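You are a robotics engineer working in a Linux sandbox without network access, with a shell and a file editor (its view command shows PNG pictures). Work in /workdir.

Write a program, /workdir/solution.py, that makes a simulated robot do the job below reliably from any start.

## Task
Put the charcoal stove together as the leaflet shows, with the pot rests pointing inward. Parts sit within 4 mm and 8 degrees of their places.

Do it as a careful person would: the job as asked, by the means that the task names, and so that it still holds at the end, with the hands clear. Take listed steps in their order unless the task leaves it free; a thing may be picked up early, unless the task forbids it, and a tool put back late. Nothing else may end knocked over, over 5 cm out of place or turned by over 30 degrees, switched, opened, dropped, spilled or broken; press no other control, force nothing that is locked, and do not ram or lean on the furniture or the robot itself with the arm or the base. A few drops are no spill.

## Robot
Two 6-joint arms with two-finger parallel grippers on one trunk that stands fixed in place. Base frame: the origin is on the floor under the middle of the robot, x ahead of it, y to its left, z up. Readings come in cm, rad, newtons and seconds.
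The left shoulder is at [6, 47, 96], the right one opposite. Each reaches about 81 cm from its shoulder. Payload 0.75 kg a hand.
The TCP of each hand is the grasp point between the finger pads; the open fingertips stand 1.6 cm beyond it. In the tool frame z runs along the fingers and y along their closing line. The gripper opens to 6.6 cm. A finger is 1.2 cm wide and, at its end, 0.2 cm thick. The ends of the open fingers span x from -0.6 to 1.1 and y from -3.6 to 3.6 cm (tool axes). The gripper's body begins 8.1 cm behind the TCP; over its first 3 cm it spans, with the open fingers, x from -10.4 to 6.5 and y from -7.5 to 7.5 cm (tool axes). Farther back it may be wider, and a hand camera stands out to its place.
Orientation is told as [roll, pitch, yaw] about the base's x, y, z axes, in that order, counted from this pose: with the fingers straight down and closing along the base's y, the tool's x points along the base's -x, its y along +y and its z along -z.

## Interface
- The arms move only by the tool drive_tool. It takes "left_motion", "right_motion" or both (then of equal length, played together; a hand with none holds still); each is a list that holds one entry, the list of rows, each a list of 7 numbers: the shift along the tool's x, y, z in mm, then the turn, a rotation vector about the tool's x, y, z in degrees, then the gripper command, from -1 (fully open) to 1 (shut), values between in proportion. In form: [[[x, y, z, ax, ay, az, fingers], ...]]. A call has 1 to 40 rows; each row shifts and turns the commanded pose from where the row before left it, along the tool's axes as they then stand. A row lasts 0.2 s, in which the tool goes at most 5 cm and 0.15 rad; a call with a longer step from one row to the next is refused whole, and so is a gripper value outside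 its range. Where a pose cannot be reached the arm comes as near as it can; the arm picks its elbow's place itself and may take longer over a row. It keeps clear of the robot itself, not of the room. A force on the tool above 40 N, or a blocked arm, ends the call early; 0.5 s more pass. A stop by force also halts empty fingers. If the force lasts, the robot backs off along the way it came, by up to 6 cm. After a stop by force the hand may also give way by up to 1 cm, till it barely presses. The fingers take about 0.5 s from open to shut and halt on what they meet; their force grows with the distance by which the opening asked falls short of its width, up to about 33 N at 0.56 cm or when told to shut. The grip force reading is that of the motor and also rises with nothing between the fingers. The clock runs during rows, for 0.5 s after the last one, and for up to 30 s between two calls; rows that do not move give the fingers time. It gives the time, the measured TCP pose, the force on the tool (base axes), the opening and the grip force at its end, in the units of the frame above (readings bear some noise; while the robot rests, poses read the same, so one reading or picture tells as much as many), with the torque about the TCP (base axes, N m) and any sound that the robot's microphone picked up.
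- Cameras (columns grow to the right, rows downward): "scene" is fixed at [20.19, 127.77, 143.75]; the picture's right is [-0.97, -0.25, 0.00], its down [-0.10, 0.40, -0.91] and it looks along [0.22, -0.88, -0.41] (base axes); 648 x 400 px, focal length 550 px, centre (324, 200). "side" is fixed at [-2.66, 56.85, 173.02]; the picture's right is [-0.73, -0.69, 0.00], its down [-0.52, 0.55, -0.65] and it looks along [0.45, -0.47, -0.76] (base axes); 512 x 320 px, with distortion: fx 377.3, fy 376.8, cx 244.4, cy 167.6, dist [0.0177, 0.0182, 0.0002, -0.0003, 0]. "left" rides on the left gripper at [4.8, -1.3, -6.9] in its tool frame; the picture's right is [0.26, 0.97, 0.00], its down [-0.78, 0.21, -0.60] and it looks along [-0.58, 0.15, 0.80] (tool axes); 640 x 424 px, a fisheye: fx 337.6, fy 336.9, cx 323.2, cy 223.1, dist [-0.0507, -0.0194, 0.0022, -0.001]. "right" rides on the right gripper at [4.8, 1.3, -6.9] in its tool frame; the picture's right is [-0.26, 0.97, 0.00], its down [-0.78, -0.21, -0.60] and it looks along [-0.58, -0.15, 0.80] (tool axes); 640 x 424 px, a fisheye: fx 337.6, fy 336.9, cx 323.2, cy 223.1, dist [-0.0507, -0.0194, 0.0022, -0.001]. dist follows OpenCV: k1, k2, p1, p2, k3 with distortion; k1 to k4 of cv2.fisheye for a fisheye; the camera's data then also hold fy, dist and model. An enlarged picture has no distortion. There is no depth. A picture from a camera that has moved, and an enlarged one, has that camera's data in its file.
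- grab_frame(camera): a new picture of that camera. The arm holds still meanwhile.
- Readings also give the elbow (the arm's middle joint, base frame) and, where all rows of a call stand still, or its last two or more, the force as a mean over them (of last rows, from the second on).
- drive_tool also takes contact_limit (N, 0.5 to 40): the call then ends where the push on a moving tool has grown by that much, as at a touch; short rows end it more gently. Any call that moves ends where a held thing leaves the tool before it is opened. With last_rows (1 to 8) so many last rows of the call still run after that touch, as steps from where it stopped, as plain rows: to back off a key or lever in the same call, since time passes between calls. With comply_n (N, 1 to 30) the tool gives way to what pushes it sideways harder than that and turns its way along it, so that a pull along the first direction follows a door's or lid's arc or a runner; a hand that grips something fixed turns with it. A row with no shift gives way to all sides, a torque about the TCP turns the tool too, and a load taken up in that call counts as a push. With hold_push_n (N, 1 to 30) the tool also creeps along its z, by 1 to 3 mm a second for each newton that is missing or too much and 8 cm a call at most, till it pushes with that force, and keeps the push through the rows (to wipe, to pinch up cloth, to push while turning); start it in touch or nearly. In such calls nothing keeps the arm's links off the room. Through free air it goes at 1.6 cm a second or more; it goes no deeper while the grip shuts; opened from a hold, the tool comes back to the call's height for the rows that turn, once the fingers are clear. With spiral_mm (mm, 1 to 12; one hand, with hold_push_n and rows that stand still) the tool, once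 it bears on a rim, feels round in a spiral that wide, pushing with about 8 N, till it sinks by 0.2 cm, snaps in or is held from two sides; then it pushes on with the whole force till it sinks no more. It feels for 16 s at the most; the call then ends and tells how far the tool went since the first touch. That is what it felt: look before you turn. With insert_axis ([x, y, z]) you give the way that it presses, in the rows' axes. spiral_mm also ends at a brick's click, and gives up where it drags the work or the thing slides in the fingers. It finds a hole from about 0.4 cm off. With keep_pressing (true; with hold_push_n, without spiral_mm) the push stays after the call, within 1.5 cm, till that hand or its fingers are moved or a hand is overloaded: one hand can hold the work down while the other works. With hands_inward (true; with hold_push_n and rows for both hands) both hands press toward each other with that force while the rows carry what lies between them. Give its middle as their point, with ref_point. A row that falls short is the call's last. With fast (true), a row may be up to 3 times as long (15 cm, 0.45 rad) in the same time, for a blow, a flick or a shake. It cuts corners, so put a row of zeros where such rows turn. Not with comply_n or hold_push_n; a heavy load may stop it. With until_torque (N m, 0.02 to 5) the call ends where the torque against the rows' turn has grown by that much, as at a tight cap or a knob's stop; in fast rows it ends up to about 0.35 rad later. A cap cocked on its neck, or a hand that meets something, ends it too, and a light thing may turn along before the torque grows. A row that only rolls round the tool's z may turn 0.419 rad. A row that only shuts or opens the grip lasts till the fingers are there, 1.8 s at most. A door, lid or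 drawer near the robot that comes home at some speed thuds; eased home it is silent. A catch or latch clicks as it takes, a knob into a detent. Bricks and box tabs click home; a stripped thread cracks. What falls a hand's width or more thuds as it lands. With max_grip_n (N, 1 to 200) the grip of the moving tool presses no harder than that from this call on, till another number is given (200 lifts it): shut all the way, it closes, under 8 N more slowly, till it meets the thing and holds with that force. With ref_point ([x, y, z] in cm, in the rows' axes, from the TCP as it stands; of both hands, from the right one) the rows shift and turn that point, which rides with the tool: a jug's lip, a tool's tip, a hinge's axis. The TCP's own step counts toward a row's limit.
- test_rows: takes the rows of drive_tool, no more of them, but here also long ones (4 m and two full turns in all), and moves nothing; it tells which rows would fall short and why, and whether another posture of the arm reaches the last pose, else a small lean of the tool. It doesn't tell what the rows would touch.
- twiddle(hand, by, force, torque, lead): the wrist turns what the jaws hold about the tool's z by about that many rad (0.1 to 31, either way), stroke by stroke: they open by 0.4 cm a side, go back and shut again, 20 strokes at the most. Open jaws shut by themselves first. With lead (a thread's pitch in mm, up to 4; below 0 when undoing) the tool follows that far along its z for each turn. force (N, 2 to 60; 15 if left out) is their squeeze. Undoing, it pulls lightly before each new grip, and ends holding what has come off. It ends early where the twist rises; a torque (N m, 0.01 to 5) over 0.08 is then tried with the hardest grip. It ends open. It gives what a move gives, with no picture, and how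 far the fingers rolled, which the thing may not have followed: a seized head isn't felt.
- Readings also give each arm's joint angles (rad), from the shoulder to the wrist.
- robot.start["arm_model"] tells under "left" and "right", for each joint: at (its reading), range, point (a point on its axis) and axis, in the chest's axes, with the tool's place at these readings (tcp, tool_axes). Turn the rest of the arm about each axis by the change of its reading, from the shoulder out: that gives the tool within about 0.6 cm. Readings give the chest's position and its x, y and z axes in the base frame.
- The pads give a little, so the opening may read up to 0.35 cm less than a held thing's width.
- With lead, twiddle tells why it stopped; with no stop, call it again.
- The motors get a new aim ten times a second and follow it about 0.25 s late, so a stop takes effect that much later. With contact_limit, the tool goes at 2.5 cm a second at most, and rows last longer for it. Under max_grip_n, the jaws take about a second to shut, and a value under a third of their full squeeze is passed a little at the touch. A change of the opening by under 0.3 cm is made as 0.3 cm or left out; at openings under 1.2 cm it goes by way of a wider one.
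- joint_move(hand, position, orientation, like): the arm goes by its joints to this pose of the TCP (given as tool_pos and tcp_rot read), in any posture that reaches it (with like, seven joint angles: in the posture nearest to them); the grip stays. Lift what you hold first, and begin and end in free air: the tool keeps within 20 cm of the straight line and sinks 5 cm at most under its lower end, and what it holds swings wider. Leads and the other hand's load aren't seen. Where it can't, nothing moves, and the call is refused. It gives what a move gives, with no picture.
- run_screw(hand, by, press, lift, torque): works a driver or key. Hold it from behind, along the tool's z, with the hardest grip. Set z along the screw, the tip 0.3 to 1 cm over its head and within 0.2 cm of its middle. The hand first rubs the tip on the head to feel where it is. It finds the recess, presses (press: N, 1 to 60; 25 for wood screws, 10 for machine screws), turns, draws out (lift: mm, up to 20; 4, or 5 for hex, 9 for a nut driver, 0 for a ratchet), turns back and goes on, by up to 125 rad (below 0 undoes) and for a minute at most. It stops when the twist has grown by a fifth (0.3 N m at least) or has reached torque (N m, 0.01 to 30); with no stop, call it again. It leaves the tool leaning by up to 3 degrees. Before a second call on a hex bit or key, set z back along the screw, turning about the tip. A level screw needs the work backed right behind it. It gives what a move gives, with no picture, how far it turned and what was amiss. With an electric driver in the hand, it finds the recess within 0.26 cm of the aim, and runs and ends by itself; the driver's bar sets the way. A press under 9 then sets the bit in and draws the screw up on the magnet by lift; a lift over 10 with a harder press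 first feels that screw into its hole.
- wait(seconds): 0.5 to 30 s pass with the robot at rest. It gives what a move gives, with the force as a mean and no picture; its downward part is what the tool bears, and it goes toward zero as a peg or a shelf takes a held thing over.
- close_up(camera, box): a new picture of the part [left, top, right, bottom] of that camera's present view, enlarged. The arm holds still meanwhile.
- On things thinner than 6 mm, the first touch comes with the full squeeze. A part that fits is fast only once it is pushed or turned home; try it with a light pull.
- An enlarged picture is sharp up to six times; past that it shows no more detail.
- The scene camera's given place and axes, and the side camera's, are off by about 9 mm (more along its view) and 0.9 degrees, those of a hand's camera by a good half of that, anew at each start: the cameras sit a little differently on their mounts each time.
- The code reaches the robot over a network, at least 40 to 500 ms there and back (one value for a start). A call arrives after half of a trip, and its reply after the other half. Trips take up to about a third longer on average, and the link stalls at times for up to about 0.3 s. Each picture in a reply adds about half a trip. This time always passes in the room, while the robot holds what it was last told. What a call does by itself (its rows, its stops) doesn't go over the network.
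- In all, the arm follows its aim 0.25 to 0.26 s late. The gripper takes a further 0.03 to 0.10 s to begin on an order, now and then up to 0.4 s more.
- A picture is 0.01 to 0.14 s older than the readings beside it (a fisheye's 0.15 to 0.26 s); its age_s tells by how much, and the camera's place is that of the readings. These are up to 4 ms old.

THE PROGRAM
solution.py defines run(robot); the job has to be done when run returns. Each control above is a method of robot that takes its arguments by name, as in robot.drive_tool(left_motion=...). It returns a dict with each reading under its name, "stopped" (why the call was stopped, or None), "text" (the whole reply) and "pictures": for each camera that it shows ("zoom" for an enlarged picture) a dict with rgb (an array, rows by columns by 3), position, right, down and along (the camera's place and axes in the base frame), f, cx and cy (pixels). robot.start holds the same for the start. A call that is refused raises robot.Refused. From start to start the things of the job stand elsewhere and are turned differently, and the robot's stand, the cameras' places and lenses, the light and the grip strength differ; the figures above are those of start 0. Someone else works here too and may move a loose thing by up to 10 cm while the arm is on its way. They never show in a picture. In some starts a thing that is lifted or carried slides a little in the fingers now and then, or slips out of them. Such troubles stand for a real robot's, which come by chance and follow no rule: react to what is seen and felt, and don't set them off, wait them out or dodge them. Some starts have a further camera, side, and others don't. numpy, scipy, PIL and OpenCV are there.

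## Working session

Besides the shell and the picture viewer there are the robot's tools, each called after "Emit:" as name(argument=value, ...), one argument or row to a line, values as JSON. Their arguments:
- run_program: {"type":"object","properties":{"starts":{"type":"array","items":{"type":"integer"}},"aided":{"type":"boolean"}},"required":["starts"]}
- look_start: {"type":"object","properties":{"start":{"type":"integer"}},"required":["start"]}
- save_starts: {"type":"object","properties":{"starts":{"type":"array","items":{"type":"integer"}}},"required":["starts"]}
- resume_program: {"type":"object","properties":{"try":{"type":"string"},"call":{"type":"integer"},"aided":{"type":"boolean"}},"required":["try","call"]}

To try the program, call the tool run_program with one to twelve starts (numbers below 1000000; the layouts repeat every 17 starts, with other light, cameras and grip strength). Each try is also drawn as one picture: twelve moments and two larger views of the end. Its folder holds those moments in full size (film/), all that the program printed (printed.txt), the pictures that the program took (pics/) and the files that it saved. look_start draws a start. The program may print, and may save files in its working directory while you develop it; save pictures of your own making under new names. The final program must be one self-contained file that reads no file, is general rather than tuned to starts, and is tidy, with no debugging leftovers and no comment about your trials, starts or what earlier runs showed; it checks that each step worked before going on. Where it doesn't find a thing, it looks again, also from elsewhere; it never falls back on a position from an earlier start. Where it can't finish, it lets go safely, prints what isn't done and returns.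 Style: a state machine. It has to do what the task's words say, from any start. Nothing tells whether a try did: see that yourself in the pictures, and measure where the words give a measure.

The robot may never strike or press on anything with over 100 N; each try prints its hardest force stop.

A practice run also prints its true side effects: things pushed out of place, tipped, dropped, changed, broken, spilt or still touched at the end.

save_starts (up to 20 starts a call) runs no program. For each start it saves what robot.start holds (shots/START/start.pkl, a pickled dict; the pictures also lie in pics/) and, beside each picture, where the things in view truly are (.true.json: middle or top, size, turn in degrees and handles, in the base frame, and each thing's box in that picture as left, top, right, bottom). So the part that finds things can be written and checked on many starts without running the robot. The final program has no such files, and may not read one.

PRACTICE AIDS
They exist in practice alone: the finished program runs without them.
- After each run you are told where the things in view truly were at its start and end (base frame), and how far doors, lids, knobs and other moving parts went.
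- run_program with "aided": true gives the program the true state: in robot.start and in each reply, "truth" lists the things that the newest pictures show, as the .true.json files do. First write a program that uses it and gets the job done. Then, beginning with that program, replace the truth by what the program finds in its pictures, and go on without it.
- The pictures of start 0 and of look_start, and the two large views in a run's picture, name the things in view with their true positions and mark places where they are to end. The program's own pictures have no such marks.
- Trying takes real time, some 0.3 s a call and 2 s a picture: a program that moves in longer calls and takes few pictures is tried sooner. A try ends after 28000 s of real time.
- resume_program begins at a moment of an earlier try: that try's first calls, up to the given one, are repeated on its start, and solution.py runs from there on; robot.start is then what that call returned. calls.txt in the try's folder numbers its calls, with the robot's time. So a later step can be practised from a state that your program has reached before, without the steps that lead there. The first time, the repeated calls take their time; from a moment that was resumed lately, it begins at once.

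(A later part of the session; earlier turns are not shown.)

```bash
cd /workdir; cat src/30_vision.py
```

```text
# ---------------------------------------------------------------- pictures

WOOD, GREY, RED = range(3)
DIRECTIONS = 8


def clearance(mask):
    """How far each pixel is from the mask."""
    return cv2.distanceTransform((~mask).astype(np.uint8), cv2.DIST_L2, 5).clip(0, 1000)


def bell(offsets, widths):
    return np.exp(-0.5 * (offsets / widths[:, None]) ** 2)


class View:
    """A fisheye picture of a hand's camera."""

    def __init__(self, picture, wood=None):
        self.rgb = picture["rgb"]
        self.size = np.array(self.rgb.shape[1::-1])
        self.focal = np.array([picture["f"], picture["fy"]])
        self.centre = np.array([picture["cx"], picture["cy"]]) - 0.5
        self.lens = np.r_[picture["dist"][::-1], 1]
        axes = np.c_[picture["right"], picture["down"], picture["along"]]
        self.pose = pose(Rotation.from_matrix(axes).as_matrix(), picture["position"])
        self.tone = cv2.GaussianBlur(self.rgb.astype(np.float32) + 20, (0, 0), 0.7)
        rows, columns = np.indices(self.rgb.shape[:2])
        self.covered = np.hypot(columns - self.centre[0], rows - self.centre[1]) > 0.94 * self.focal[0]
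        self.covered[:3] = self.covered[-3:] = self.covered[:, :3] = self.covered[:, -3:] = True
        smooth = cv2.GaussianBlur(np.log(self.rgb.astype(np.float32) + 6), (0, 0), 1.2)
        self.chroma = smooth[..., ::2] - smooth[..., 1:2]
        self.wood = wood

    def commonest_chroma(self, points):
        pixels = self.project(points)
        sample = self.read(self.chroma, pixels[~self.read(self.covered, pixels)])
        alike = norm(sample[:, None] - sample, axis=2) < 0.06
        warm = sample @ (1, -1) >= np.percentile(sample @ (1, -1), 55)
        return np.median(sample[alike[np.argmax(alike.sum(1) * warm)]], axis=0)

    def colours(self):
        red, blue = (self.chroma - self.wood).transpose(2, 0, 1)
        return np.select([red > 0.19, blue - red > 0.24], [RED, GREY], WOOD)

    def colour_gaps(self):
        return [clearance(self.colours == colour) for colour in (WOOD, GREY, RED)]

    def edge_maps(self):
        """How near an edge of each direction is, at half size: a coarse map and a fine one."""
        tone = cv2.GaussianBlur(np.log(self.tone), (0, 0), 0.9)
        gx, gy = cv2.Sobel(tone, -1, 1, 0) / 8, cv2.Sobel(tone, -1, 0, 1) / 8
        power, angle = cv2.cartToPolar(dot(gx, gx) - dot(gy, gy), 2 * dot(gx, gy))
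        strength = power / (power + 0.05 ** 2)
        layers = []
        for k in range(DIRECTIONS):
            off = abs((angle * (DIRECTIONS / 2 / np.pi) - k + DIRECTIONS / 2) % DIRECTIONS - DIRECTIONS / 2)
            layers.append(cv2.resize(strength * np.clip(1.5 - off, 0, 1), None, fx=0.5, fy=0.5,
                                     interpolation=cv2.INTER_AREA))
        coarse = np.array([cv2.GaussianBlur(cv2.dilate(a, np.ones((5, 5))), (0, 0), 2) for a in layers])
        fine = np.array([cv2.GaussianBlur(a, (0, 0), 1) for a in layers])
        return coarse - coarse.mean(0) / 2, fine - fine.mean(0) / 2

    def project(self, points):
        radius = np.maximum(np.hypot(points[..., :1], points[..., 1:2]), 1e-9)
        angle = np.minimum(np.arctan2(radius, points[..., 2:]), 1.4)
        return points[..., :2] * (angle * np.polyval(self.lens, angle ** 2) / radius) * self.focal + self.centre

    def rays(self, pixels):
        flat = (pixels - self.centre) / self.focal
        angles = np.linspace(0, 1.4, 200)
        angle = np.interp(norm(flat, axis=-1, keepdims=True), angles * np.polyval(self.lens, angles ** 2), angles)
        return np.concatenate([unit(flat) * np.sin(angle), np.cos(angle)], axis=-1)

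    def read(self, image, pixels):
        spot = np.clip(np.rint(pixels).astype(int), 0, self.size - 1)
        return image[spot[..., 1], spot[..., 0]]

    def shadow(self, triangles, margin):
        """The pixels that these triangles cover."""
        triangles = triangles[(np.linalg.det(triangles) < 0) & (unit(triangles)[..., 2].max(1, initial=0) > 0.3)]
        steps = np.linspace(0, 1, 8, endpoint=False)[:, None]
        loops = triangles[:, :, None] * (1 - steps) + np.roll(triangles, -1, 1)[:, :, None] * steps
        mask = np.zeros(self.covered.shape, np.uint8)
        for loop in np.rint(self.project(loops.reshape(-1, 24, 3))).astype(np.int32):
            cv2.fillPoly(mask, [loop], 1)
        return cv2.dilate(mask, np.ones((2 * margin + 1,) * 2, np.uint8)) > 0

    def cover(self, triangles, margin):
        self.covered |= self.shadow(triangles, margin)

    def shows(self, points, screens):
        seen = ~self.read(self.covered, self.project(points))
        seen[seen] = ~hidden(points[seen], screens)
        return seen

    def flow(self, T, points):
        """The pixels of a thing's points, and how they move with a small step of the thing."""
        seen = apply(T, points)
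        pixels = self.project(seen)
        slope = np.stack([(self.project(seen + 1e-4 * T[:3, i]) - pixels) / 1e-4 for i in range(3)], axis=-1)
        return pixels, np.concatenate([slope, np.cross(points[:, None], slope)], axis=-1)


class Trace:
    """The points on a shape's edges that a view shows when the shape has the pose T before the camera."""

    def __init__(self, view, shape, T, screens, count):
        eye = inv(T)[:3, 3]
        a, b, n1, n2 = shape.edges.transpose(1, 0, 2)
        facing = dot(n1, eye - a) > 0
        outline = facing != (dot(n2, eye - a) > 0)
        length = norm(view.project(apply(T, a)) - view.project(apply(T, b)), axis=1)
        ends = np.cumsum(length * (outline | shape.sharp & facing))
        self.spacing = max(3.0, ends[-1] / count)
        marks = np.arange(self.spacing / 2, ends[-1], self.spacing)
        i = np.searchsorted(ends, marks)
        share = (ends[i] - marks) / length[i]
        seen = view.shows(apply(T, b[i] + (a - b)[i] * share[:, None]), np.r_[apply(T, shape.triangles), screens])
        i = i[seen]
        self.marks = i, share[seen], outline[i], eye
        self.view, self.points = view, shape.on_edges(*self.marks)
        self.pixels, self.flow = view.flow(T, self.points)
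        self.normals = unit(dot(self.flow[..., :3], (b - a)[i, None]))[:, ::-1] * (1, -1)
        self.across = dot(self.flow.transpose(0, 2, 1), self.normals[:, None])
        self.weights = np.where(outline[i], 1.0, 0.5)
        self.vagueness = (0.012 + 0.4 * shape.rounding[i] * ~outline[i]) * norm(self.across[:, :3], axis=1)

    def support(self, steps, edge_map):
        """How well the points lie on edges after each of these steps."""
        moved = (steps.astype(np.float32) @ self.flow.reshape(-1, 6).T.astype(np.float32)).reshape(len(steps), -1, 2)
        spot = ((moved + self.pixels.astype(np.float32) + 0.5) / 2).astype(np.int32)
        layer = np.rint(np.arctan2(self.normals[:, 1], self.normals[:, 0]) * DIRECTIONS / np.pi).astype(int)
        found = edge_map[layer % DIRECTIONS, spot[..., 1].clip(0, edge_map.shape[1] - 1),
                         spot[..., 0].clip(0, edge_map.shape[2] - 1)]
        return found @ self.weights / self.weights.sum()

    def crossings(self, reach):
        """The offsets and strengths of the picture's edges across each point."""
        offsets = np.arange(-reach - 1, reach + 1.01, 0.5)
        lines = self.pixels[:, None] + self.normals[:, None] * offsets[:, None]
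        tangents = self.normals[:, None, ::-1] * (-1, 1)
        profile = np.mean([cv2.remap(self.view.tone, (lines + k * tangents).astype(np.float32), None,
                                     cv2.INTER_CUBIC, borderMode=cv2.BORDER_REPLICATE) for k in range(-2, 3)], 0)
        change = profile[:, 2:] - profile[:, :-2]
        slope, contrast = norm(change, axis=2), norm(change / np.maximum(profile[:, 1:-1], 20), axis=2)[:, 1:-1]
        before, here, after = slope[:, :-2], slope[:, 1:-1], slope[:, 2:]
        exact = offsets[2:-2] + np.clip((before - after) / np.minimum(before - 2 * here + after, -1e-9), -1, 1) / 4
        strength = (here > before) * (here >= after) * (contrast > 0.02) * contrast ** 2 / (contrast ** 2 + 0.045 ** 2)
        best = np.argsort(-strength, axis=1)[:, :5]
        return np.take_along_axis(exact, best, 1), np.take_along_axis(strength, best, 1)


class Match:
    """A shape's pose before the camera, drawn onto the picture's edges from a pose near it."""

    def __init__(self, view, shape, start, guess, spread, screens, reaches=(7, 4, 3)):
        self.pose, self.score, self.length, self.surprise = start, 0.0, 0.0, 0.0
        belief = inv(spread)
        for reach in reaches:
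            trace = Trace(view, shape, self.pose, screens, 900 if reach == reaches[-1] else 400)
            if len(trace.points) < 8:
                return
            offsets, strengths = trace.crossings(reach)
            J, step, back = trace.across, np.zeros(6), to_step(inv(self.pose) @ guess)
            for width in np.hypot(np.geomspace(reach / 2, max(reach / 5, 0.75), 6)[:, None], trace.vagueness):
                pull = strengths * bell(offsets - (J @ step)[:, None], width)
                total = pull.sum(1)
                weight = min(1.0, trace.spacing / 20) / (total + 0.25) / width ** 2
                information = J.T @ (J * (weight * total)[:, None])
                gradient = J.T @ (weight * (pull * offsets).sum(1))
                step = np.linalg.solve(information + belief, gradient + belief @ back)
            self.pose = self.pose @ to_pose(step)
        agreement = (strengths * bell(offsets - (J @ step)[:, None], np.hypot(1.25, trace.vagueness))).max(1)
        self.score = agreement @ trace.weights / trace.weights.sum()
        self.length, self.middle = len(agreement) * trace.spacing, trace.points.mean(0)
        self.information, self.gradient = information, gradient - information @ step
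        self.surprise = (step - back) @ belief @ (step - back)

    @property
    def worth(self):
        return self.score - 0.003 * self.surprise


def likely_poses(view, shape, guess, spread, screens, count):
    """Scatters poses about a guess, breeds those that lie best on edges, and gives the best distinct ones."""
    trace = Trace(view, shape, guess, screens, 300)
    if len(trace.points) < 8:
        return []
    random = np.random.default_rng(0)
    metric = trace.across.T @ trace.across / len(trace.points)
    doubt = np.sqrt(np.trace(metric @ spread))
    if doubt < 1.5:
        return []
    belief = inv(2 * spread)
    coarse, fine = view.edge_maps
    steps = random.normal(size=(int(np.clip(15 * doubt ** 2, 300, 5000)), 6)) @ np.linalg.cholesky(2 * spread).T
    for edge_map, scatter in ((coarse, 3.0), (coarse, 1.5), (fine, 0.7), (fine, None)):
        worth = trace.support(steps, edge_map) - 0.004 * dot(steps @ belief, steps)
        ranked, parents = steps[np.argsort(-worth)[:400]], []
        while len(ranked) and len(parents) < (16 if scatter else count):
            parents.append(ranked[0])
            apart = ranked - ranked[0]
            ranked = ranked[dot(apart @ metric, apart) > 9]
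        steps = np.array(parents)
        if scatter:
            noise = random.normal(size=(len(steps), 40, 6)) @ np.linalg.cholesky(inv(belief + metric / scatter ** 2)).T
            steps = np.r_[steps, (steps[:, None] + noise).reshape(-1, 6)]
    return [guess @ to_pose(step) for step in steps]


def best_match(view, shape, guess, spread, screens, count=3):
    matches = [Match(view, shape, start, guess, spread, screens)
               for start in [guess] + likely_poses(view, shape, guess, spread, screens, count)]
    return max(matches, key=lambda match: match.worth)
```

```bash
cd /workdir; cat src/40_arm.py src/50_kinds.py
```

```text
# ---------------------------------------------------------------- arms

UPPER_ARM, FOREARM, HAND, ELBOW_OFFSET = 30.594, 30.0, 19.98, 0.1974
JOINT_RANGE = np.array([[-3.054, -1.815, 0.035, -3.054, -1.833, -3.054], [3.054, 1.222, 3.107, 3.054, 2.199, 3.054]])
JOINT_STIFFNESS = np.array([4300.0, 26500, 22700, 7800, 3700, 1040])  # N cm a radian
JOINT_PLAY = np.array([0.006, 0.011, 0.008, 0.003, 0.003, 0.006])
FULLY_OPEN, EMPTY = 6.6, 0.12  # openings of the fingers


class Trouble(Exception):
    """A step didn't go as planned."""


class Missing(Trouble):
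    def __init__(self, thing):
        super().__init__("the %s isn't where it was" % thing.kind.name)
        self.thing = thing


class Arm:
    """One arm's kinematics, and how far its joints trail their command."""

    def __init__(self, name, reply):
        self.name, self.sign = name, 1 if name == "right" else -1
        self.shoulder = np.array([6.0, -47 * self.sign, 96])
        self.read(reply)
        self.command, self.asked_opening = self.read_pose, FULLY_OPEN
        self.lag = np.c_[np.zeros(6), JOINT_PLAY]
        self.lag_doubt = np.tile(np.diag([0.02, 0.003]) ** 2, (6, 1, 1))
        self.heading, self.load, self.travel = np.zeros(6), 0.0, 0.0

    def read(self, reply):
        R = Rotation.from_euler("xyz", reply[self.name + "_tcp_rot"]).as_matrix()
        self.read_pose = pose(R * (-1, 1, -1), reply[self.name + "_tool_pos"])
        self.q = np.delete(reply[self.name + "_joint angles"], 2)
        miss = self.read_pose - self.tool(self.q)
        J = self.jacobian(self.q)[:3]
        self.q += np.linalg.solve(J.T @ J + 10 * np.eye(6), J.T @ miss[:3, 3])
        self.opening = reply[self.name + "_grip_width"]

    def frames(self, q):
        """The frames after each joint, and last the tool's."""
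        q = np.asarray(q) * (self.sign, 1, 1, self.sign, 1, self.sign) + (0, ELBOW_OFFSET, -ELBOW_OFFSET, 0, 0, 0)
        T, frames = shift(*self.shoulder), []
        for k, (axis, length) in enumerate(zip("zyyzyz", (0, 0, UPPER_ARM, FOREARM, 0, 0))):
            T = T @ shift(z=length) @ turn(axis, np.degrees(q[..., k]))
            frames.append(T)
        return frames + [T @ shift(z=HAND)]

    def tool(self, q):
        return self.frames(q)[-1]

    def jacobian(self, q):
        """The shift and turn of the TCP, in base axes, for a turn of each joint."""
        frames = np.array(self.frames(q))
        axes = frames[range(6), :3, [2, 1, 1, 2, 1, 2]] * np.array([self.sign, 1, 1, self.sign, 1, self.sign])[:, None]
        return np.c_[np.cross(axes, frames[6, :3, 3] - frames[:6, :3, 3]), axes].T

    def weight_torque(self, q):
        """The joints' torque under a newton's weight at the TCP."""
        frames = self.frames(q)
        levers = [np.cross(frames[6][..., :3, 3] - frames[k][..., :3, 3], frames[k][..., :3, axis])[..., 2]
                  for k, axis in enumerate((2, 1, 1, 2, 1, 2))]
        return np.stack(levers, axis=-1) * (self.sign, 1, 1, self.sign, 1, self.sign)

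    def joints(self, T):
        """The joint angles for tool poses."""
        x, y, z = np.moveaxis(T[..., :3, :3], -1, 0)
        wrist = T[..., :3, 3] - HAND * z - self.shoulder
        elbow = np.arccos(np.clip((dot(wrist, wrist) - UPPER_ARM ** 2 - FOREARM ** 2) / (2 * UPPER_ARM * FOREARM), -1, 1))
        lift = (np.arctan2(norm(wrist[..., :2], axis=-1), wrist[..., 2])
                - np.arctan2(FOREARM * np.sin(elbow), UPPER_ARM + FOREARM * np.cos(elbow)))
        out, slant = unit(wrist * (1, 1, 0)), (lift + elbow)[..., None]
        along, under = out * np.sin(slant) + Z * np.cos(slant), out * np.cos(slant) - Z * np.sin(slant)
        return np.stack([self.sign * np.arctan2(out[..., 1], out[..., 0]), lift - ELBOW_OFFSET, elbow + ELBOW_OFFSET,
                         self.sign * np.arctan2(dot(np.cross(Z, out), z), dot(under, z)),
                         np.arccos(np.clip(dot(along, z), -1, 1)),
                         self.sign * np.arctan2(dot(along, y), -dot(along, x))], axis=-1)

    def raised(self, q, height):
        """The posture with the tool that much higher, drawn toward the shoulder as far as the reach asks."""
        T = shift(z=height) @ self.tool(q)
        wrist = T[:3, 3] - HAND * T[:3, 2] - self.shoulder
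        excess = norm(wrist[:2]) - np.sqrt(max(59 ** 2 - wrist[2] ** 2, 100))
        return within_range(self.joints(shift(*-max(excess, 0) * unit(wrist[:2])) @ T))

    def rows(self, path):
        """Rows that lead each joint along a path, ahead of it by as much as it trails."""
        rows, self.heading = [], np.zeros(6)
        sags = self.lag[:, 0] - self.load * self.weight_torque(path) / JOINT_STIFFNESS
        for q, ahead, sag in zip(path, np.r_[path[1:], path[-1:]], sags):
            self.heading = np.clip(self.heading + (ahead - q) / 0.0015, -1, 1)
            target = self.tool(q + sag + self.heading * self.lag[:, 1])
            step = to_step(inv(self.command) @ target)
            step /= max(1.0, norm(step[:3]) / 4.8, norm(step[3:]) / 0.145)
            rows.append([*(10 * step[:3]).tolist(), *np.degrees(step[3:]).tolist(), self.finger_command()])
            self.command = self.command @ to_pose(step)
        return rows

    def finger_command(self):
        return float(1 - 2 * self.asked_opening / FULLY_OPEN)

    def learn(self, target):
        """Corrects each joint's sag and play by how far it has come to rest off its target."""
        h = np.c_[np.ones(6), self.heading]
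        spread = dot(self.lag_doubt, h[:, None])
        gain = spread / (dot(spread, h) + 0.0015 ** 2 / (0.02 + self.heading ** 2))[:, None]
        self.lag += gain * np.clip(target - self.q, -0.03, 0.03)[:, None]
        self.lag = np.clip(self.lag, (-0.05, 0), (0.05, 0.025))
        self.lag_doubt -= gain[:, :, None] * spread[:, None]


def within_range(q):
    return np.clip(q, JOINT_RANGE[0] + (0.05, 0.07, 0.38, 0.05, 0.05, 0.05), JOINT_RANGE[1] - 0.05)


def strain(q):
    """How awkward postures are; infinite where they are out of reach or too near a limit."""
    room = np.minimum(q - JOINT_RANGE[0], JOINT_RANGE[1] - q).min(-1)
    elbow, wrist = q[..., 2] - ELBOW_OFFSET, q[..., 4]
    cost = (8 * np.maximum(0.7 - elbow, 0) + 8 * np.maximum(0.45 - wrist, 0) + 4 * np.maximum(0.25 - room, 0)
            + 0.15 * q[..., 3] ** 2)
    return np.where((room > 0.08) & (elbow > 0.3) & (wrist > 0.15) & (abs(q[..., 3]) < 2.2), cost, np.inf)


class Rig:
    """Drives both arms."""

    def __init__(self, robot):
        self.robot = robot
        self.arms = [Arm(name, robot.start) for name in ("right", "left")]

    def send(self, rows):
        reply = self.robot.drive_tool(**{arm.name + "_motion": [some] for arm, some in rows.items()})
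        for arm in self.arms:
            arm.read(reply)
        fault = reply["stopped"] or next((key for key in reply if "as far as" in key), None)
        if fault:
            for arm in rows:
                self.rebase(arm)
            raise Trouble(fault)

    def rebase(self, arm):
        """Makes the command known again after a call that was cut short."""
        arm.command = arm.read_pose
        target = arm.tool(arm.q + arm.lag[:, 0] - arm.load * arm.weight_torque(arm.q) / JOINT_STIFFNESS)
        orientation = Rotation.from_matrix(target[:3, :3] * (-1, 1, -1)).as_euler("xyz")
        try:
            reply = self.robot.joint_move(hand=arm.name, position=target[:3, 3].tolist(),
                                          orientation=orientation.tolist(), like=np.insert(arm.q, 2, 0).tolist())
        except self.robot.Refused:
            return
        arm.read(reply)
        arm.command = arm.read_pose if reply["stopped"] else target

    def move(self, routes, speed=20.0, free=True):
        """Takes each arm through its postures, at some cm a second; free says that it ends in free air."""
        corners = {arm: np.vstack([arm.q, route]) for arm, route in routes.items()}
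        count = max(map(len, corners.values()))
        fine = np.linspace(0, count - 1, 20 * (count - 1) + 1)
        paths = {arm: resample(q, np.linspace(0, count - 1, len(q)), fine) for arm, q in corners.items()}
        times = np.r_[0, np.cumsum(np.max([row_times(arm.tool(q), speed) for arm, q in paths.items()], axis=0))]
        beats = np.convolve(np.ones(int(times[-1]) + 1), np.ones(3 if times[-1] > 2 and speed > 8 else 1))
        moments = np.r_[0, np.cumsum(beats) / beats.sum(), 1] * times[-1]
        rows = {arm: arm.rows(resample(q, times, moments)) for arm, q in paths.items()}
        for arm, q in paths.items():
            way = norm(np.diff(q, axis=0), axis=1).sum()
            arm.travel += way
            arm.lag_doubt += np.diag([0.001 ** 2 + (0.015 * way) ** 2, 0.0005 ** 2 + (0.001 * way) ** 2])
        for start in range(0, len(moments), 40):
            self.send({arm: some[start:start + 40] for arm, some in rows.items()})
        if free:
            for arm, q in paths.items():
                arm.learn(q[-1])

    def set_fingers(self, openings):
        for arm, opening in openings.items():
            arm.asked_opening = min(opening, FULLY_OPEN)
        self.send({arm: [[0.0] * 6 + [arm.finger_command()]] * 2 for arm in openings})


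def resample(path, times, moments):
    return np.stack([np.interp(moments, times, column) for column in path.T], axis=1)


def row_times(poses, speed):
    """How many rows each step between these poses takes."""
    steps = np.diff(poses, axis=0)
    turns = norm(steps[:, :3, :3], axis=(1, 2)) / np.sqrt(2)
    return np.maximum(norm(steps[:, :3, 3], axis=1) / min(0.2 * speed, 3.0), turns / 0.105) + 1e-9


# ---------------------------------------------------------------- how the parts are held, and where they go

CELL, FIELD_MARGIN = 0.2, 1.6


def pinches(point, closing, approach, width, beyond, tilts, cost=lambda camera: 0.0):
    """Grasps of a point with the fingertips some way beyond it, tilted about the closing line.

    Each is the tool's pose, the width held and a cost, which may depend on the side that the camera is on.
    """
    grasps = []
    for tilt, side in itertools.product(tilts, (1, -1)):
        z = Rotation.from_rotvec(rad(tilt) * closing).apply(approach)
        camera = np.cross(side * closing, z)
        tool = pose(np.c_[camera, side * closing, z], point) @ shift(-0.35, 0, beyond - 1.6)
        grasps.append((tool, width, (tilt / 45) ** 2 + cost(camera)))
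    return grasps


class Kind:
    """What is known beforehand of one kind of thing.

    seats are its places in the body's frame. way holds the poses, counted from a seat, by which it gets there:
    the one that it comes from, the last one in free air and the one where it is let go. focus is where to look at it.
    """

    def __init__(self, name, colour, shape, trim=None, weight=0.0, grasps=(), seats=(), way=(), twins=(0,),
                 lookalikes=(), tolerance=0.1, regrasp_cost=7.0, focus=None):
        self.name, self.colour, self.weight = name, colour, weight
        self.shape = union(shape, trim) if trim else shape
        self.skin, self.skin_normals = shape.surface(160)
        self.points = self.shape.surface(250)[0]
        corners = self.shape.triangles.reshape(-1, 3)
        self.low, self.high = corners.min(0), corners.max(0)
        self.middle = (self.low + self.high) / 2
        self.radius = norm(corners - self.middle, axis=1).max()
        self.grasps, self.widths, self.grasp_costs = (np.array([g[k] for g in grasps]) for k in range(3))
        self.seats, self.way, self.twins = list(seats), np.array(way), turn("z", np.array(twins))
        self.lookalikes, self.tolerance, self.regrasp_cost = lookalikes, tolerance, regrasp_cost
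        self.focus = self.middle if focus is None else np.array(focus)

    def field(self):
        empty = np.ones(((self.high - self.low + 2 * FIELD_MARGIN) / CELL).astype(int) + 1, bool)
        points = self.shape.surface(int(1000 * self.radius ** 2))[0]
        empty[tuple(np.rint((points - self.low + FIELD_MARGIN) / CELL).astype(int).T)] = False
        return ndimage.distance_transform_edt(empty, return_distances=False, return_indices=True).astype(np.int16)

    def distance(self, points):
        """How far points, given in the thing's frame, are from its surface."""
        cells = (points - self.low + FIELD_MARGIN) / CELL
        i, j, k = np.clip(np.rint(cells).astype(int), 0, np.array(self.field.shape[1:]) - 1).T
        return CELL * norm(cells - self.field[:, i, j, k].T, axis=-1)

    def lies(self):
        """The poses in which it can lie on a level top with its middle over the origin, the most upright first."""
        triangles = self.shape.triangles
        volumes = np.linalg.det(triangles)
        centre = volumes @ triangles.sum(1) / 4 / volumes.sum()
        hull = ConvexHull(triangles.reshape(-1, 3) - centre)
        downs, lies = [], []
        for *down, depth in sorted(hull.equations, key=lambda plane: -plane[3]):
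            tipped = unit(down + 0.25 * unit(np.cross(down, self.points - centre)))
            if (hull.points[hull.vertices] @ tipped.T).max(0).min() > -depth and all(dot(down, d) < 0.96 for d in downs):
                downs.append(down)
        for down in sorted(downs, key=lambda down: down[2]):
            T = pose(Rotation.align_vectors([-Z], [down])[0].as_matrix())
            lies.append(shift(*-apply(T, self.middle)[:2], -apply(T, triangles)[..., 2].min()) @ T)
        return np.array(lies)


def lining_grasps():
    grasps = []
    for offset in (0, -12, 12, -25, 25, -40, 40):
        wall = turn("z", offset) @ shift(9.42, 0, 7.58) @ turn("y", 20.6)
        grasps += pinches(apply(wall, -0.9 * Z), wall[:3, 0], -wall[:3, 2], 1.62, 0.6, range(-60, 61, 15),
                          lambda camera: (offset / 20) ** 2 + 60 * max(camera[2] - 0.4, 0) ** 2)
    return grasps


def pan_grasps():
    """The pan is carried by a side wall, since it swings down in a pinch of its round knob."""
    return [grasp for x, y in itertools.product((-4.4, 1), (-3.72, 3.72))
            for grasp in pinches((x, y, 1.6), Y, -Z, 0.27, 0.55, range(-40, 31, 10),
                                 lambda camera: 3.0 * (camera[0] > 0))]


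def rest_grasps():
    """The camera sees the socket only from outside the peg."""
    return [grasp for x in (-0.7, -2.4)
            for grasp in pinches((x, 0, 5.85), Y, -Z, 1.2, 0.5, range(-40, 51, 10),
                                 lambda camera: 6.0 * (camera[0] < 0) + 100 * max(camera[2] - 0.3, 0) ** 2 - x / 2)]


def handle_grasps():
    """The grasps of the handle at +y."""
    grasps = []
    for lean in (0, 15, 30, 45):
        bar = turn("x", -lean)
        grasps += pinches((-1.0, 13.62, 11.3), bar[:3, 1], -bar[:3, 2], 0.6, 1.0, range(-45, 31, 15),
                          lambda camera: (lean / 45) ** 2)
    return grasps


BODY = Kind("body", GREY, body_shape(), weight=12.0, grasps=handle_grasps(), lookalikes=turn("z", range(60, 360, 60)))
PAN = Kind("ash pan", GREY, *pan_shapes(), weight=1.5, tolerance=0.2, lookalikes=turn("z", [180]), grasps=pan_grasps(),
           focus=(-8, 0, 2), seats=[shift(-5.6, 0, 2.2)],
           way=[shift(-16.5, 0, 2.4), shift(-15.2, 0, 0.55), shift(-4.9, 0, 0.2)])
KNOB = Kind("ash pan's knob", WOOD, pan_shapes()[1],
            grasps=pinches((-9.3, 0, 1.27), Y, -Z, 2.2, 0.5, range(-60, 1, 10), lambda camera: 5.0 * (camera[0] > 0)))
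SHUTTER = Kind("shutter", RED, union(*shutter_shapes()), weight=0.7, tolerance=0.06, twins=(0, 180), regrasp_cost=15,
               grasps=pinches((0, 0, 6.7), Y, -Z, 2.2, 0.55, range(-60, 61, 10),
                              lambda camera: 3.0 * (camera[2] > 0.01)),
               focus=(0, 0, 5), seats=[shift(-12.54, 0, 2.2)], way=[shift(-1.5, 0, 7), shift(z=4.3), shift(z=0.3)])
GRATE = Kind("grate", GREY, grate_shape(), weight=2.5, twins=(0, 180), lookalikes=turn("z", range(15, 180, 15)),
             grasps=pinches((0, 0, 1.8), X, -Z, 1.0, 0.6, range(-40, 41, 10))
             + pinches((0, 0, 1.8), Y, -Z, 3.14, 0.6, range(-40, 41, 10), lambda camera: 1.0),
             seats=[shift(z=8.05)], way=[shift(z=9), shift(z=1.2), shift(z=0.0)])
LINING = Kind("lining", RED, lining_shape(), weight=3.0, tolerance=0.15, grasps=lining_grasps(), focus=(7, 0, 7),
              seats=[turn("z", a) @ shift(z=8.61) for a in (60, 180, 300)],
              way=[shift(z=10), shift(z=8.3), shift(z=0.8)])
REST = Kind("pot rest", GREY, rest_shape(), weight=0.7, regrasp_cost=15, grasps=rest_grasps(), focus=(-1, 0, 5.5),
            seats=[turn("z", a) @ shift(11.26, 0, 11.55) for a in (0, 120, 240)],
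            way=[shift(0.8, 0, 7), shift(z=3.5), shift(z=0.3)])
SHUTTER_STAND = Kind("shutter's stand", WOOD, shutter_stand_shape())
REST_STAND = Kind("pot rests' stand", WOOD, rest_stand_shape())


class Rack(Kind):
    """A stand with the parts that come in it."""

    def __init__(self, stand, part, places):
        super().__init__(stand.name, part.colour, union(*(part.shape.at(T) for T in places)), stand.shape)
        self.stand, self.part, self.places, self.twins = stand, part, places, part.twins
        self.lookalikes = [shift(2 * part.middle[0]) @ turn("z", 180)]


LAID_OUT = [BODY, LINING, LINING, LINING, GRATE, PAN, Rack(SHUTTER_STAND, SHUTTER, [shift(z=1.2)]),
            Rack(REST_STAND, REST, [shift(0.08, y, 1.17) @ turn("y", -3) for y in (-6, 0, 6)])]
LEAFLET = [PAN, SHUTTER, GRATE, LINING, REST]
FROM_ABOVE = [GRATE, LINING, REST]
```

```bash
cd /workdir; cat src/60_world.py
```

```text
# ---------------------------------------------------------------- where things are

def doubt(*sizes):
    """The covariance of a pose, from its errors along x, y, z in cm and about them in degrees, or one of each."""
    sizes = np.repeat(sizes, 6 // len(sizes))
    return np.diag(np.r_[sizes[:3], rad(sizes[3:])] ** 2)


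def carried(T, spread):
    """A covariance in the frame T, told in the frame that T is given in."""
    return adjoint(T) @ spread @ adjoint(T).T


class Belief:
    """One Kalman filter over the errors of all frames."""

    def __init__(self):
        self.frames, self.covariance = [], np.zeros((0, 0))

    def add(self, frame, spread):
        self.frames.append(frame)
        self.covariance = np.pad(self.covariance, (0, 6))
        self.covariance[-6:, -6:] = spread
        return slice(len(self.covariance) - 6, len(self.covariance))

    def correct(self, frame, viewpoint, seen, noise):
        """Takes in that one frame was seen to have this pose in another."""
        made = np.zeros(len(self.covariance))
        for _ in range(3):
            expected, slope = frame.seen_from(viewpoint)
            shared = self.covariance @ slope.T
            gain = shared @ inv(slope @ shared + noise)
            changes = gain @ (to_step(inv(expected) @ seen) + slope @ made) - made
            made += changes
            for one, change in zip(self.frames, changes.reshape(-1, 6)):
                one.nudge(change)
        self.covariance -= gain @ shared.T
        self.covariance = (self.covariance + self.covariance.T) / 2


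class Frame:
    """An uncertain pose within a parent frame."""

    def __init__(self, belief, parent, local, spread):
        self.belief, self.parent, self.local = belief, parent, local
        self.slots = belief.add(self, spread)

    @property
    def pose(self):
        return self.parent.pose @ self.local if self.parent else self.local

    def slope(self):
        """How the filter's errors move this frame, in its own axes."""
        slope = np.zeros((6, len(self.belief.covariance)))
        slope[:, self.slots] = np.eye(6)
        return slope + adjoint(inv(self.local)) @ self.parent.slope() if self.parent else slope

    def nudge(self, step):
        self.local = self.local @ to_pose(step)

    def seen_from(self, frame):
        T = inv(frame.pose) @ self.pose
        return T, self.slope() - adjoint(inv(T)) @ frame.slope()

    def loosen(self, spread):
        self.belief.covariance[self.slots, self.slots] += spread

    def fade(self, kept, spread):
        self.belief.covariance[self.slots] *= kept
        self.belief.covariance[:, self.slots] *= kept
        self.loosen((1 - kept ** 2) * spread)

    def put(self, parent, local, spread):
        self.parent, self.local = parent, local
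        self.fade(0, spread)

    def hand_to(self, parent):
        local, slope = self.seen_from(parent)
        change = np.eye(len(self.belief.covariance))
        change[self.slots] = slope
        self.belief.covariance = change @ self.belief.covariance @ change.T
        self.parent, self.local = parent, local


class Wrist(Frame):
    """The tool as the joints' readings give it, each with an offset that is learnt."""

    def __init__(self, belief, arm):
        super().__init__(belief, None, None, np.diag([0.02, 0.02, 0.02, 0.05, 0.05, 0.06]) ** 2)
        self.arm, self.offsets = arm, np.zeros(6)

    @property
    def pose(self):
        return self.arm.tool(self.arm.q + self.offsets)

    def slope(self):
        return adjoint(pose(self.pose[:3, :3].T)) @ self.arm.jacobian(self.arm.q + self.offsets) @ super().slope()

    def nudge(self, step):
        self.offsets = self.offsets + step


class Hand(Frame):
    """The tool where it truly is, with its camera."""
    SLACK = doubt(0.12, 0.3)

    def __init__(self, belief, arm):
        super().__init__(belief, Wrist(belief, arm), np.eye(4), self.SLACK)
        self.arm, self.name = arm, arm.name
        self.camera = Frame(belief, self, np.eye(4), doubt(0.45, 0.5))
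        self.wood = None

    def catch_up(self):
        kept = np.exp(-0.01 - self.arm.travel / 0.8)
        self.local, self.arm.travel = to_pose(kept * to_step(self.local)), 0.0
        self.fade(kept, self.SLACK)

    def joints(self, T):
        return self.arm.joints(T @ inv(self.local)) - self.parent.offsets

    def tool(self, q):
        return self.arm.tool(q + self.parent.offsets) @ self.local


class Thing(Frame):
    """It is lost until it has been found; seat tells which of its kind's seats it has been seen in."""

    def __init__(self, kind, parent):
        super().__init__(parent.belief, parent, shift(50), np.zeros((6, 6)))
        self.kind, self.seat, self.lost, self.doubtful = kind, None, True, False

    @property
    def middle(self):
        return apply(self.pose, self.kind.middle)

    def leeway(self):
        """How it may have slid, in the fingers or where it lies."""
        if isinstance(self.parent, Hand):
            return carried(inv(self.local) @ shift(0.35, 0, 1), doubt(0.35, 0.08, 0.35, 2.5, 10, 2.5))
        if self.parent.parent:
            return upright_doubt(self.kind, self.pose, 0.3, 4)
        return upright_doubt(self.kind, self.pose, 0.8, 0.8, 0.02, 0.2, 0.2, 6)


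def upright_doubt(kind, T, *sizes):
    """A covariance about a thing's middle, in the room's axes, told in the thing's own frame."""
    return carried(pose(T[:3, :3].T, kind.middle), doubt(*sizes))


SURE = 0.58  # the merit from which a find counts
DECK_EDGE = (17.8, 83.5)  # x and z of the front edge of the deck that the arms stand on


class World:
    """Keeps track of the hands and the things by looking."""
    MATCH_NOISE = doubt(0.015, 0.3)
    SEARCHED = np.mgrid[22:82:1.5, -60:72:1.5, 0:1].reshape(3, -1).T

    def __init__(self, robot, arms):
        self.robot, self.belief = robot, Belief()
        self.hands = [Hand(self.belief, arm) for arm in arms]
        self.bench = Frame(self.belief, None, shift(z=75), doubt(0, 0, 1.5, 0, 0, 0))
        self.things = [Thing(kind, self.bench) for kind in LAID_OUT]
        self.fence, self.off_bench, self.on_bench = np.array([[1.0, 0, -62]]), None, None

    def all(self, kind):
        return [thing for thing in self.things if thing.kind is kind]

    @property
    def body(self):
        return self.things[0]

    def known(self, *but):
        return [thing for thing in self.things
                if not thing.lost and thing not in but and not (thing.parent is self.body and self.body.lost)]

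    def other(self, hand):
        return self.hands[hand is self.hands[0]]

    def loose(self, kind):
        return [thing for thing in self.all(kind) if thing.seat is None]

    def free_seats(self, kind):
        return sorted(set(range(len(kind.seats))) - {thing.seat for thing in self.all(kind)})

    def held(self, hand):
        return next((thing for thing in self.known() if thing.parent is hand), None)

    def chart(self, views):
        """Notes where the bench is bare, and draws a fence round that, the robot and the things."""
        spots, votes = apply(self.bench.pose, self.SEARCHED), 0
        for hand, q, view in views:
            back = inv(hand.tool(q) @ hand.camera.local)
            shown = view.shows(apply(back, spots), apply(back @ hand.camera.pose, self.screens(hand)))
            votes += shown * np.where(view.read(view.colours, view.project(apply(back, spots))) == WOOD, 1, -1)
        things = np.concatenate([apply(thing.pose, thing.kind.points) for thing in self.known()])[:, :2]
        self.off_bench = self.SEARCHED[(votes <= 0) & (KDTree(things).query(spots[:, :2])[0] > 2.5)]
        handy = self.SEARCHED[(abs(self.SEARCHED - (46, 3, 0)) < (16, 58, 1)).all(1)]
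        self.on_bench = handy[KDTree(self.off_bench).query(handy)[0] > 6]
        shoulders = [hand.arm.shoulder[:2] for hand in self.hands]
        self.fence = ConvexHull(np.r_[things, self.on_bench[:, :2], shoulders]).equations

    def headroom(self, points):
        """How high points are over the bench, the robot's deck and whatever may stand beyond the fence."""
        beyond = (points[..., :2] @ self.fence[:, :2].T + self.fence[:, 2]).max(-1)
        floor = self.bench.local[2, 3] + np.clip(1.5 * (beyond - 3), 0, 26)
        return np.minimum(points[..., 2] - floor, (points[..., ::2] - DECK_EDGE).max(-1))

    def picture(self, hand):
        return self.robot.grab_frame(camera=hand.name)["pictures"][hand.name]

    def calibrate(self, hand):
        """Finds how the camera sits by the open fingers, and the colour of the bench below."""
        view = View(self.picture(hand))
        guess = inv(view.pose) @ hand.arm.read_pose
        match = best_match(view, fingers_shape(FULLY_OPEN), guess, carried(inv(guess), doubt(0.5, 0.5)),
                           np.zeros((0, 3, 3)), 6)
        hand.camera.put(hand, inv(match.pose), carried(match.pose, doubt(0.02, 0.4)))
        view.cover(apply(match.pose, fingers_shape(FULLY_OPEN).triangles), 4)
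        ahead = self.SEARCHED[(abs(self.SEARCHED - (48, 0, 0)) < (14, 55, 1)).all(1)]
        hand.wood = view.commonest_chroma(apply(inv(view.pose) @ self.bench.pose, ahead))
        return match.score > 0.7

    def view(self, hand):
        hand.catch_up()
        view = View(self.picture(hand), hand.wood)
        view.cover(apply(inv(hand.camera.local), fingers_shape(round(hand.arm.opening, 1)).triangles), 4)
        return view

    def screens(self, hand, *but):
        back = inv(hand.camera.pose)
        return np.concatenate([np.zeros((0, 3, 3))] + [apply(back @ thing.pose, thing.kind.shape.triangles)
                                                       for thing in self.known(*but)])

    def look(self, hand, things):
        """Takes a picture; tells of each thing whether it was seen where it should be, or None if out of sight."""
        view = self.view(hand)
        return [self.measure(hand, view, thing) for thing in things]

    def measure(self, hand, view, thing):
        guess, slope = thing.seen_from(hand.camera)
        screens = self.screens(hand, thing)
        trace = Trace(view, thing.kind.shape, guess, screens, 300)
        if len(trace.points) * trace.spacing < 120:
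            return None
        spread = slope @ self.belief.covariance @ slope.T + carried(shift(*trace.points.mean(0)), self.MATCH_NOISE)
        match = best_match(view, thing.kind.shape, guess, spread, screens)
        if match.worth < 0.65 or match.surprise > 15:
            moved = best_match(view, thing.kind.shape, guess, spread + thing.leeway(), screens, 5)
            if moved.worth > max(match.worth + (0.13 if thing.parent is hand else 0.07), 0.5):
                thing.loosen(thing.leeway())
                match = moved
        if match.worth < 0.45:
            return False if len(trace.points) * trace.spacing > 300 else None
        self.take_in(hand, thing, match)
        return True

    def take_in(self, hand, thing, match):
        about_middle = functools.partial(carried, shift(*match.middle))
        spread = inv(match.information + inv(about_middle(doubt(3, 20))))
        self.belief.correct(thing, hand.camera, match.pose @ to_pose(spread @ match.gradient),
                            2 * spread + about_middle(self.MATCH_NOISE))

    def unexplained(self, hand, view, kind, screens):
        """The pixels of a thing's colour that nothing known accounts for, and those that tell nothing.

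        Patches much too wide for the thing count as the room behind the bench.
        """
        eye = inv(self.bench.pose) @ hand.camera.pose
        falls = -view.rays(np.indices(view.size).T) @ eye[2, :3]
        girth = np.median(kind.high - kind.low) * view.focal[0] * np.maximum(falls, 0.05) / eye[2, 3]
        known = view.shadow(screens, 1)
        patches = ndimage.label(ndimage.binary_opening((view.colours == WOOD) | known, iterations=2) & ~view.covered)[0]
        bare = (np.bincount(patches.ravel())[patches] > 1500) & (patches > 0)
        blind = view.covered | known | (clearance(clearance(bare) > girth) < girth)
        return (view.colours == kind.colour) & ~blind, blind

    def guesses(self, hand, view, kind, screens, lies, spots):
        """Poses on the bench at which the thing would lie on its colour, with little of that colour around it."""
        mask, blind = self.unexplained(hand, view, kind, screens)
        near = clearance(mask)
        inside, around = np.where(blind, 0.45, np.exp(-near / 6)), np.where(blind, 0.3, mask)
        bench = inv(hand.camera.pose) @ self.bench.pose
        middles = apply(bench, spots + kind.middle * Z)
        pixels, size = view.project(middles), view.focal[0] * kind.radius / norm(middles, axis=1)
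        spots = spots[(view.read(near, pixels) < 0.4 * size) & ~view.read(view.covered, pixels)]
        origins, found = apply(bench, spots)[:, None], []
        for lie, yaw in itertools.product(lies, range(0, 360 // len(kind.twins), 15)):
            T = pose(bench[:3, :3]) @ turn("z", yaw) @ lie
            points, normals = origins + apply(T, kind.skin[::3]), kind.skin_normals[::3] @ T[:3, :3].T
            centres = points.mean(1, keepdims=True)
            outward = np.cross(unit(centres), np.cross(points - centres + normals, unit(centres)))
            weights = dot(outward, outward)
            fit = (view.read(inside, view.project(points)).mean(1) - 0.8 / weights.sum(1)
                   * dot(weights, view.read(around, view.project(points + 2 * unit(outward)))))
            for _ in range(min(3, len(fit))):
                best = spots[fit.argmax()]
                found.append((fit.max(), shift(*best) @ turn("z", yaw) @ lie))
                fit[norm(spots - best, axis=1) < kind.radius] = -1
        found.sort(key=lambda guess: -guess[0])
        return [T for fit, T in found[:12 + 2 * len(lies)] if fit > max(0.35, found[0][0] - 0.25)]

    def find(self, hand, view, thing, lies, spots):
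        """Looks for a thing at spots on the bench; gives the merit, the match and its pose there."""
        bench, slope = self.bench.seen_from(hand.camera)
        kind, screens, eye = thing.kind, self.screens(hand, thing), inv(bench)[:3, 3]

        def tried(local):
            guess = bench @ local
            spread = (upright_doubt(kind, local, 10, 10, 0.05, 0.3, 0.3, 8)
                      + carried(inv(local), slope @ self.belief.covariance @ slope.T))
            sideways = view.flow(guess, kind.middle[None])[1][0] * norm(apply(guess, kind.middle)) / view.focal[0]
            spread = inv(inv(spread) + sideways.T @ sideways / 1.3 ** 2)
            for start in likely_poses(view, kind.shape, guess, spread, screens, 1):
                match = Match(view, kind.shape, start, guess, 2 * spread, screens)
                if match.length > 150:
                    shown = view.shows(apply(match.pose, kind.skin), screens).mean()
                    yield (merit(view, kind, match, screens) * min(1, 0.4 + shown), match,
                           laid_flat(kind, inv(bench) @ match.pose, local, eye))

        found = [one for local in self.guesses(hand, view, kind, screens, lies, spots) for one in tried(local)]
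        if found:
            best = max(found, key=first)[2]
            found += [one for other in kind.lookalikes for one in tried(best @ other)]
        return max(found, key=first, default=(0.0, None, None))

    def settle(self, hand, thing, match, local):
        """Takes in that a thing was found on the bench."""
        thing.put(self.bench, local, upright_doubt(thing.kind, local, 20, 20, 0.03, 0.2, 0.2, 45))
        thing.lost = False
        self.take_in(hand, thing, match)

    def unpack(self, rack):
        """From here on a stand and the parts in it are things of their own."""
        kind, rack.kind = rack.kind, rack.kind.stand
        for place in kind.places:
            part = Thing(kind.part, rack)
            part.put(rack, place, upright_doubt(kind.part, place, 0.15, 3))
            part.lost = False
            self.things.append(part)


def merit(view, kind, match, screens):
    """A match's score, lessened where the thing would lie on the wrong colour."""
    points = apply(match.pose, kind.skin)
    seen = view.shows(points, np.r_[apply(match.pose, kind.shape.triangles), screens])
    right = (view.read(view.colour_gaps[kind.colour], view.project(points[seen])) < 2.5).sum()
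    return match.score * min(1.0, (right + 2) / (0.8 * seen.sum() + 2)) - 0.003 * match.surprise


def laid_flat(kind, T, like, eye):
    """The pose nearest to T, as seen from the eye, in which the thing lies on the bench as it does in another."""
    level = turn("z", yaw_of(T @ inv(like))) @ like
    here, seen = apply(level, kind.middle), apply(T, kind.middle)
    return shift(*(eye + (seen - eye) * (here[2] - eye[2]) / (seen[2] - eye[2]) - here)) @ level


def nearest_seat(thing):
    """The seat that a thing in the body is nearest to, and the thing's pose in it."""
    kind = thing.kind
    return min(((seat, T @ twin) for seat, T in enumerate(kind.seats) for twin in kind.twins),
               key=lambda seat: norm(apply(seat[1] - thing.local, kind.points)))


def sits_at(thing, T):
    return norm(apply(T - thing.local, thing.kind.middle)) < 0.33 and angle_between(T, thing.local) < 6


def seat_of(thing):
    """The seat that a thing in the body sits well in, if any."""
    seat, T = nearest_seat(thing)
    return seat if sits_at(thing, T) else None


def in_mouth(pan):
    """Whether the pan, given in the body's frame, lies far enough in the mouth to be slid on."""
    return (abs((pan.local - PAN.seats[0])[:3, 3]) < (7, 1, 1)).all() and angle_between(pan.local, PAN.seats[0]) < 12
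```

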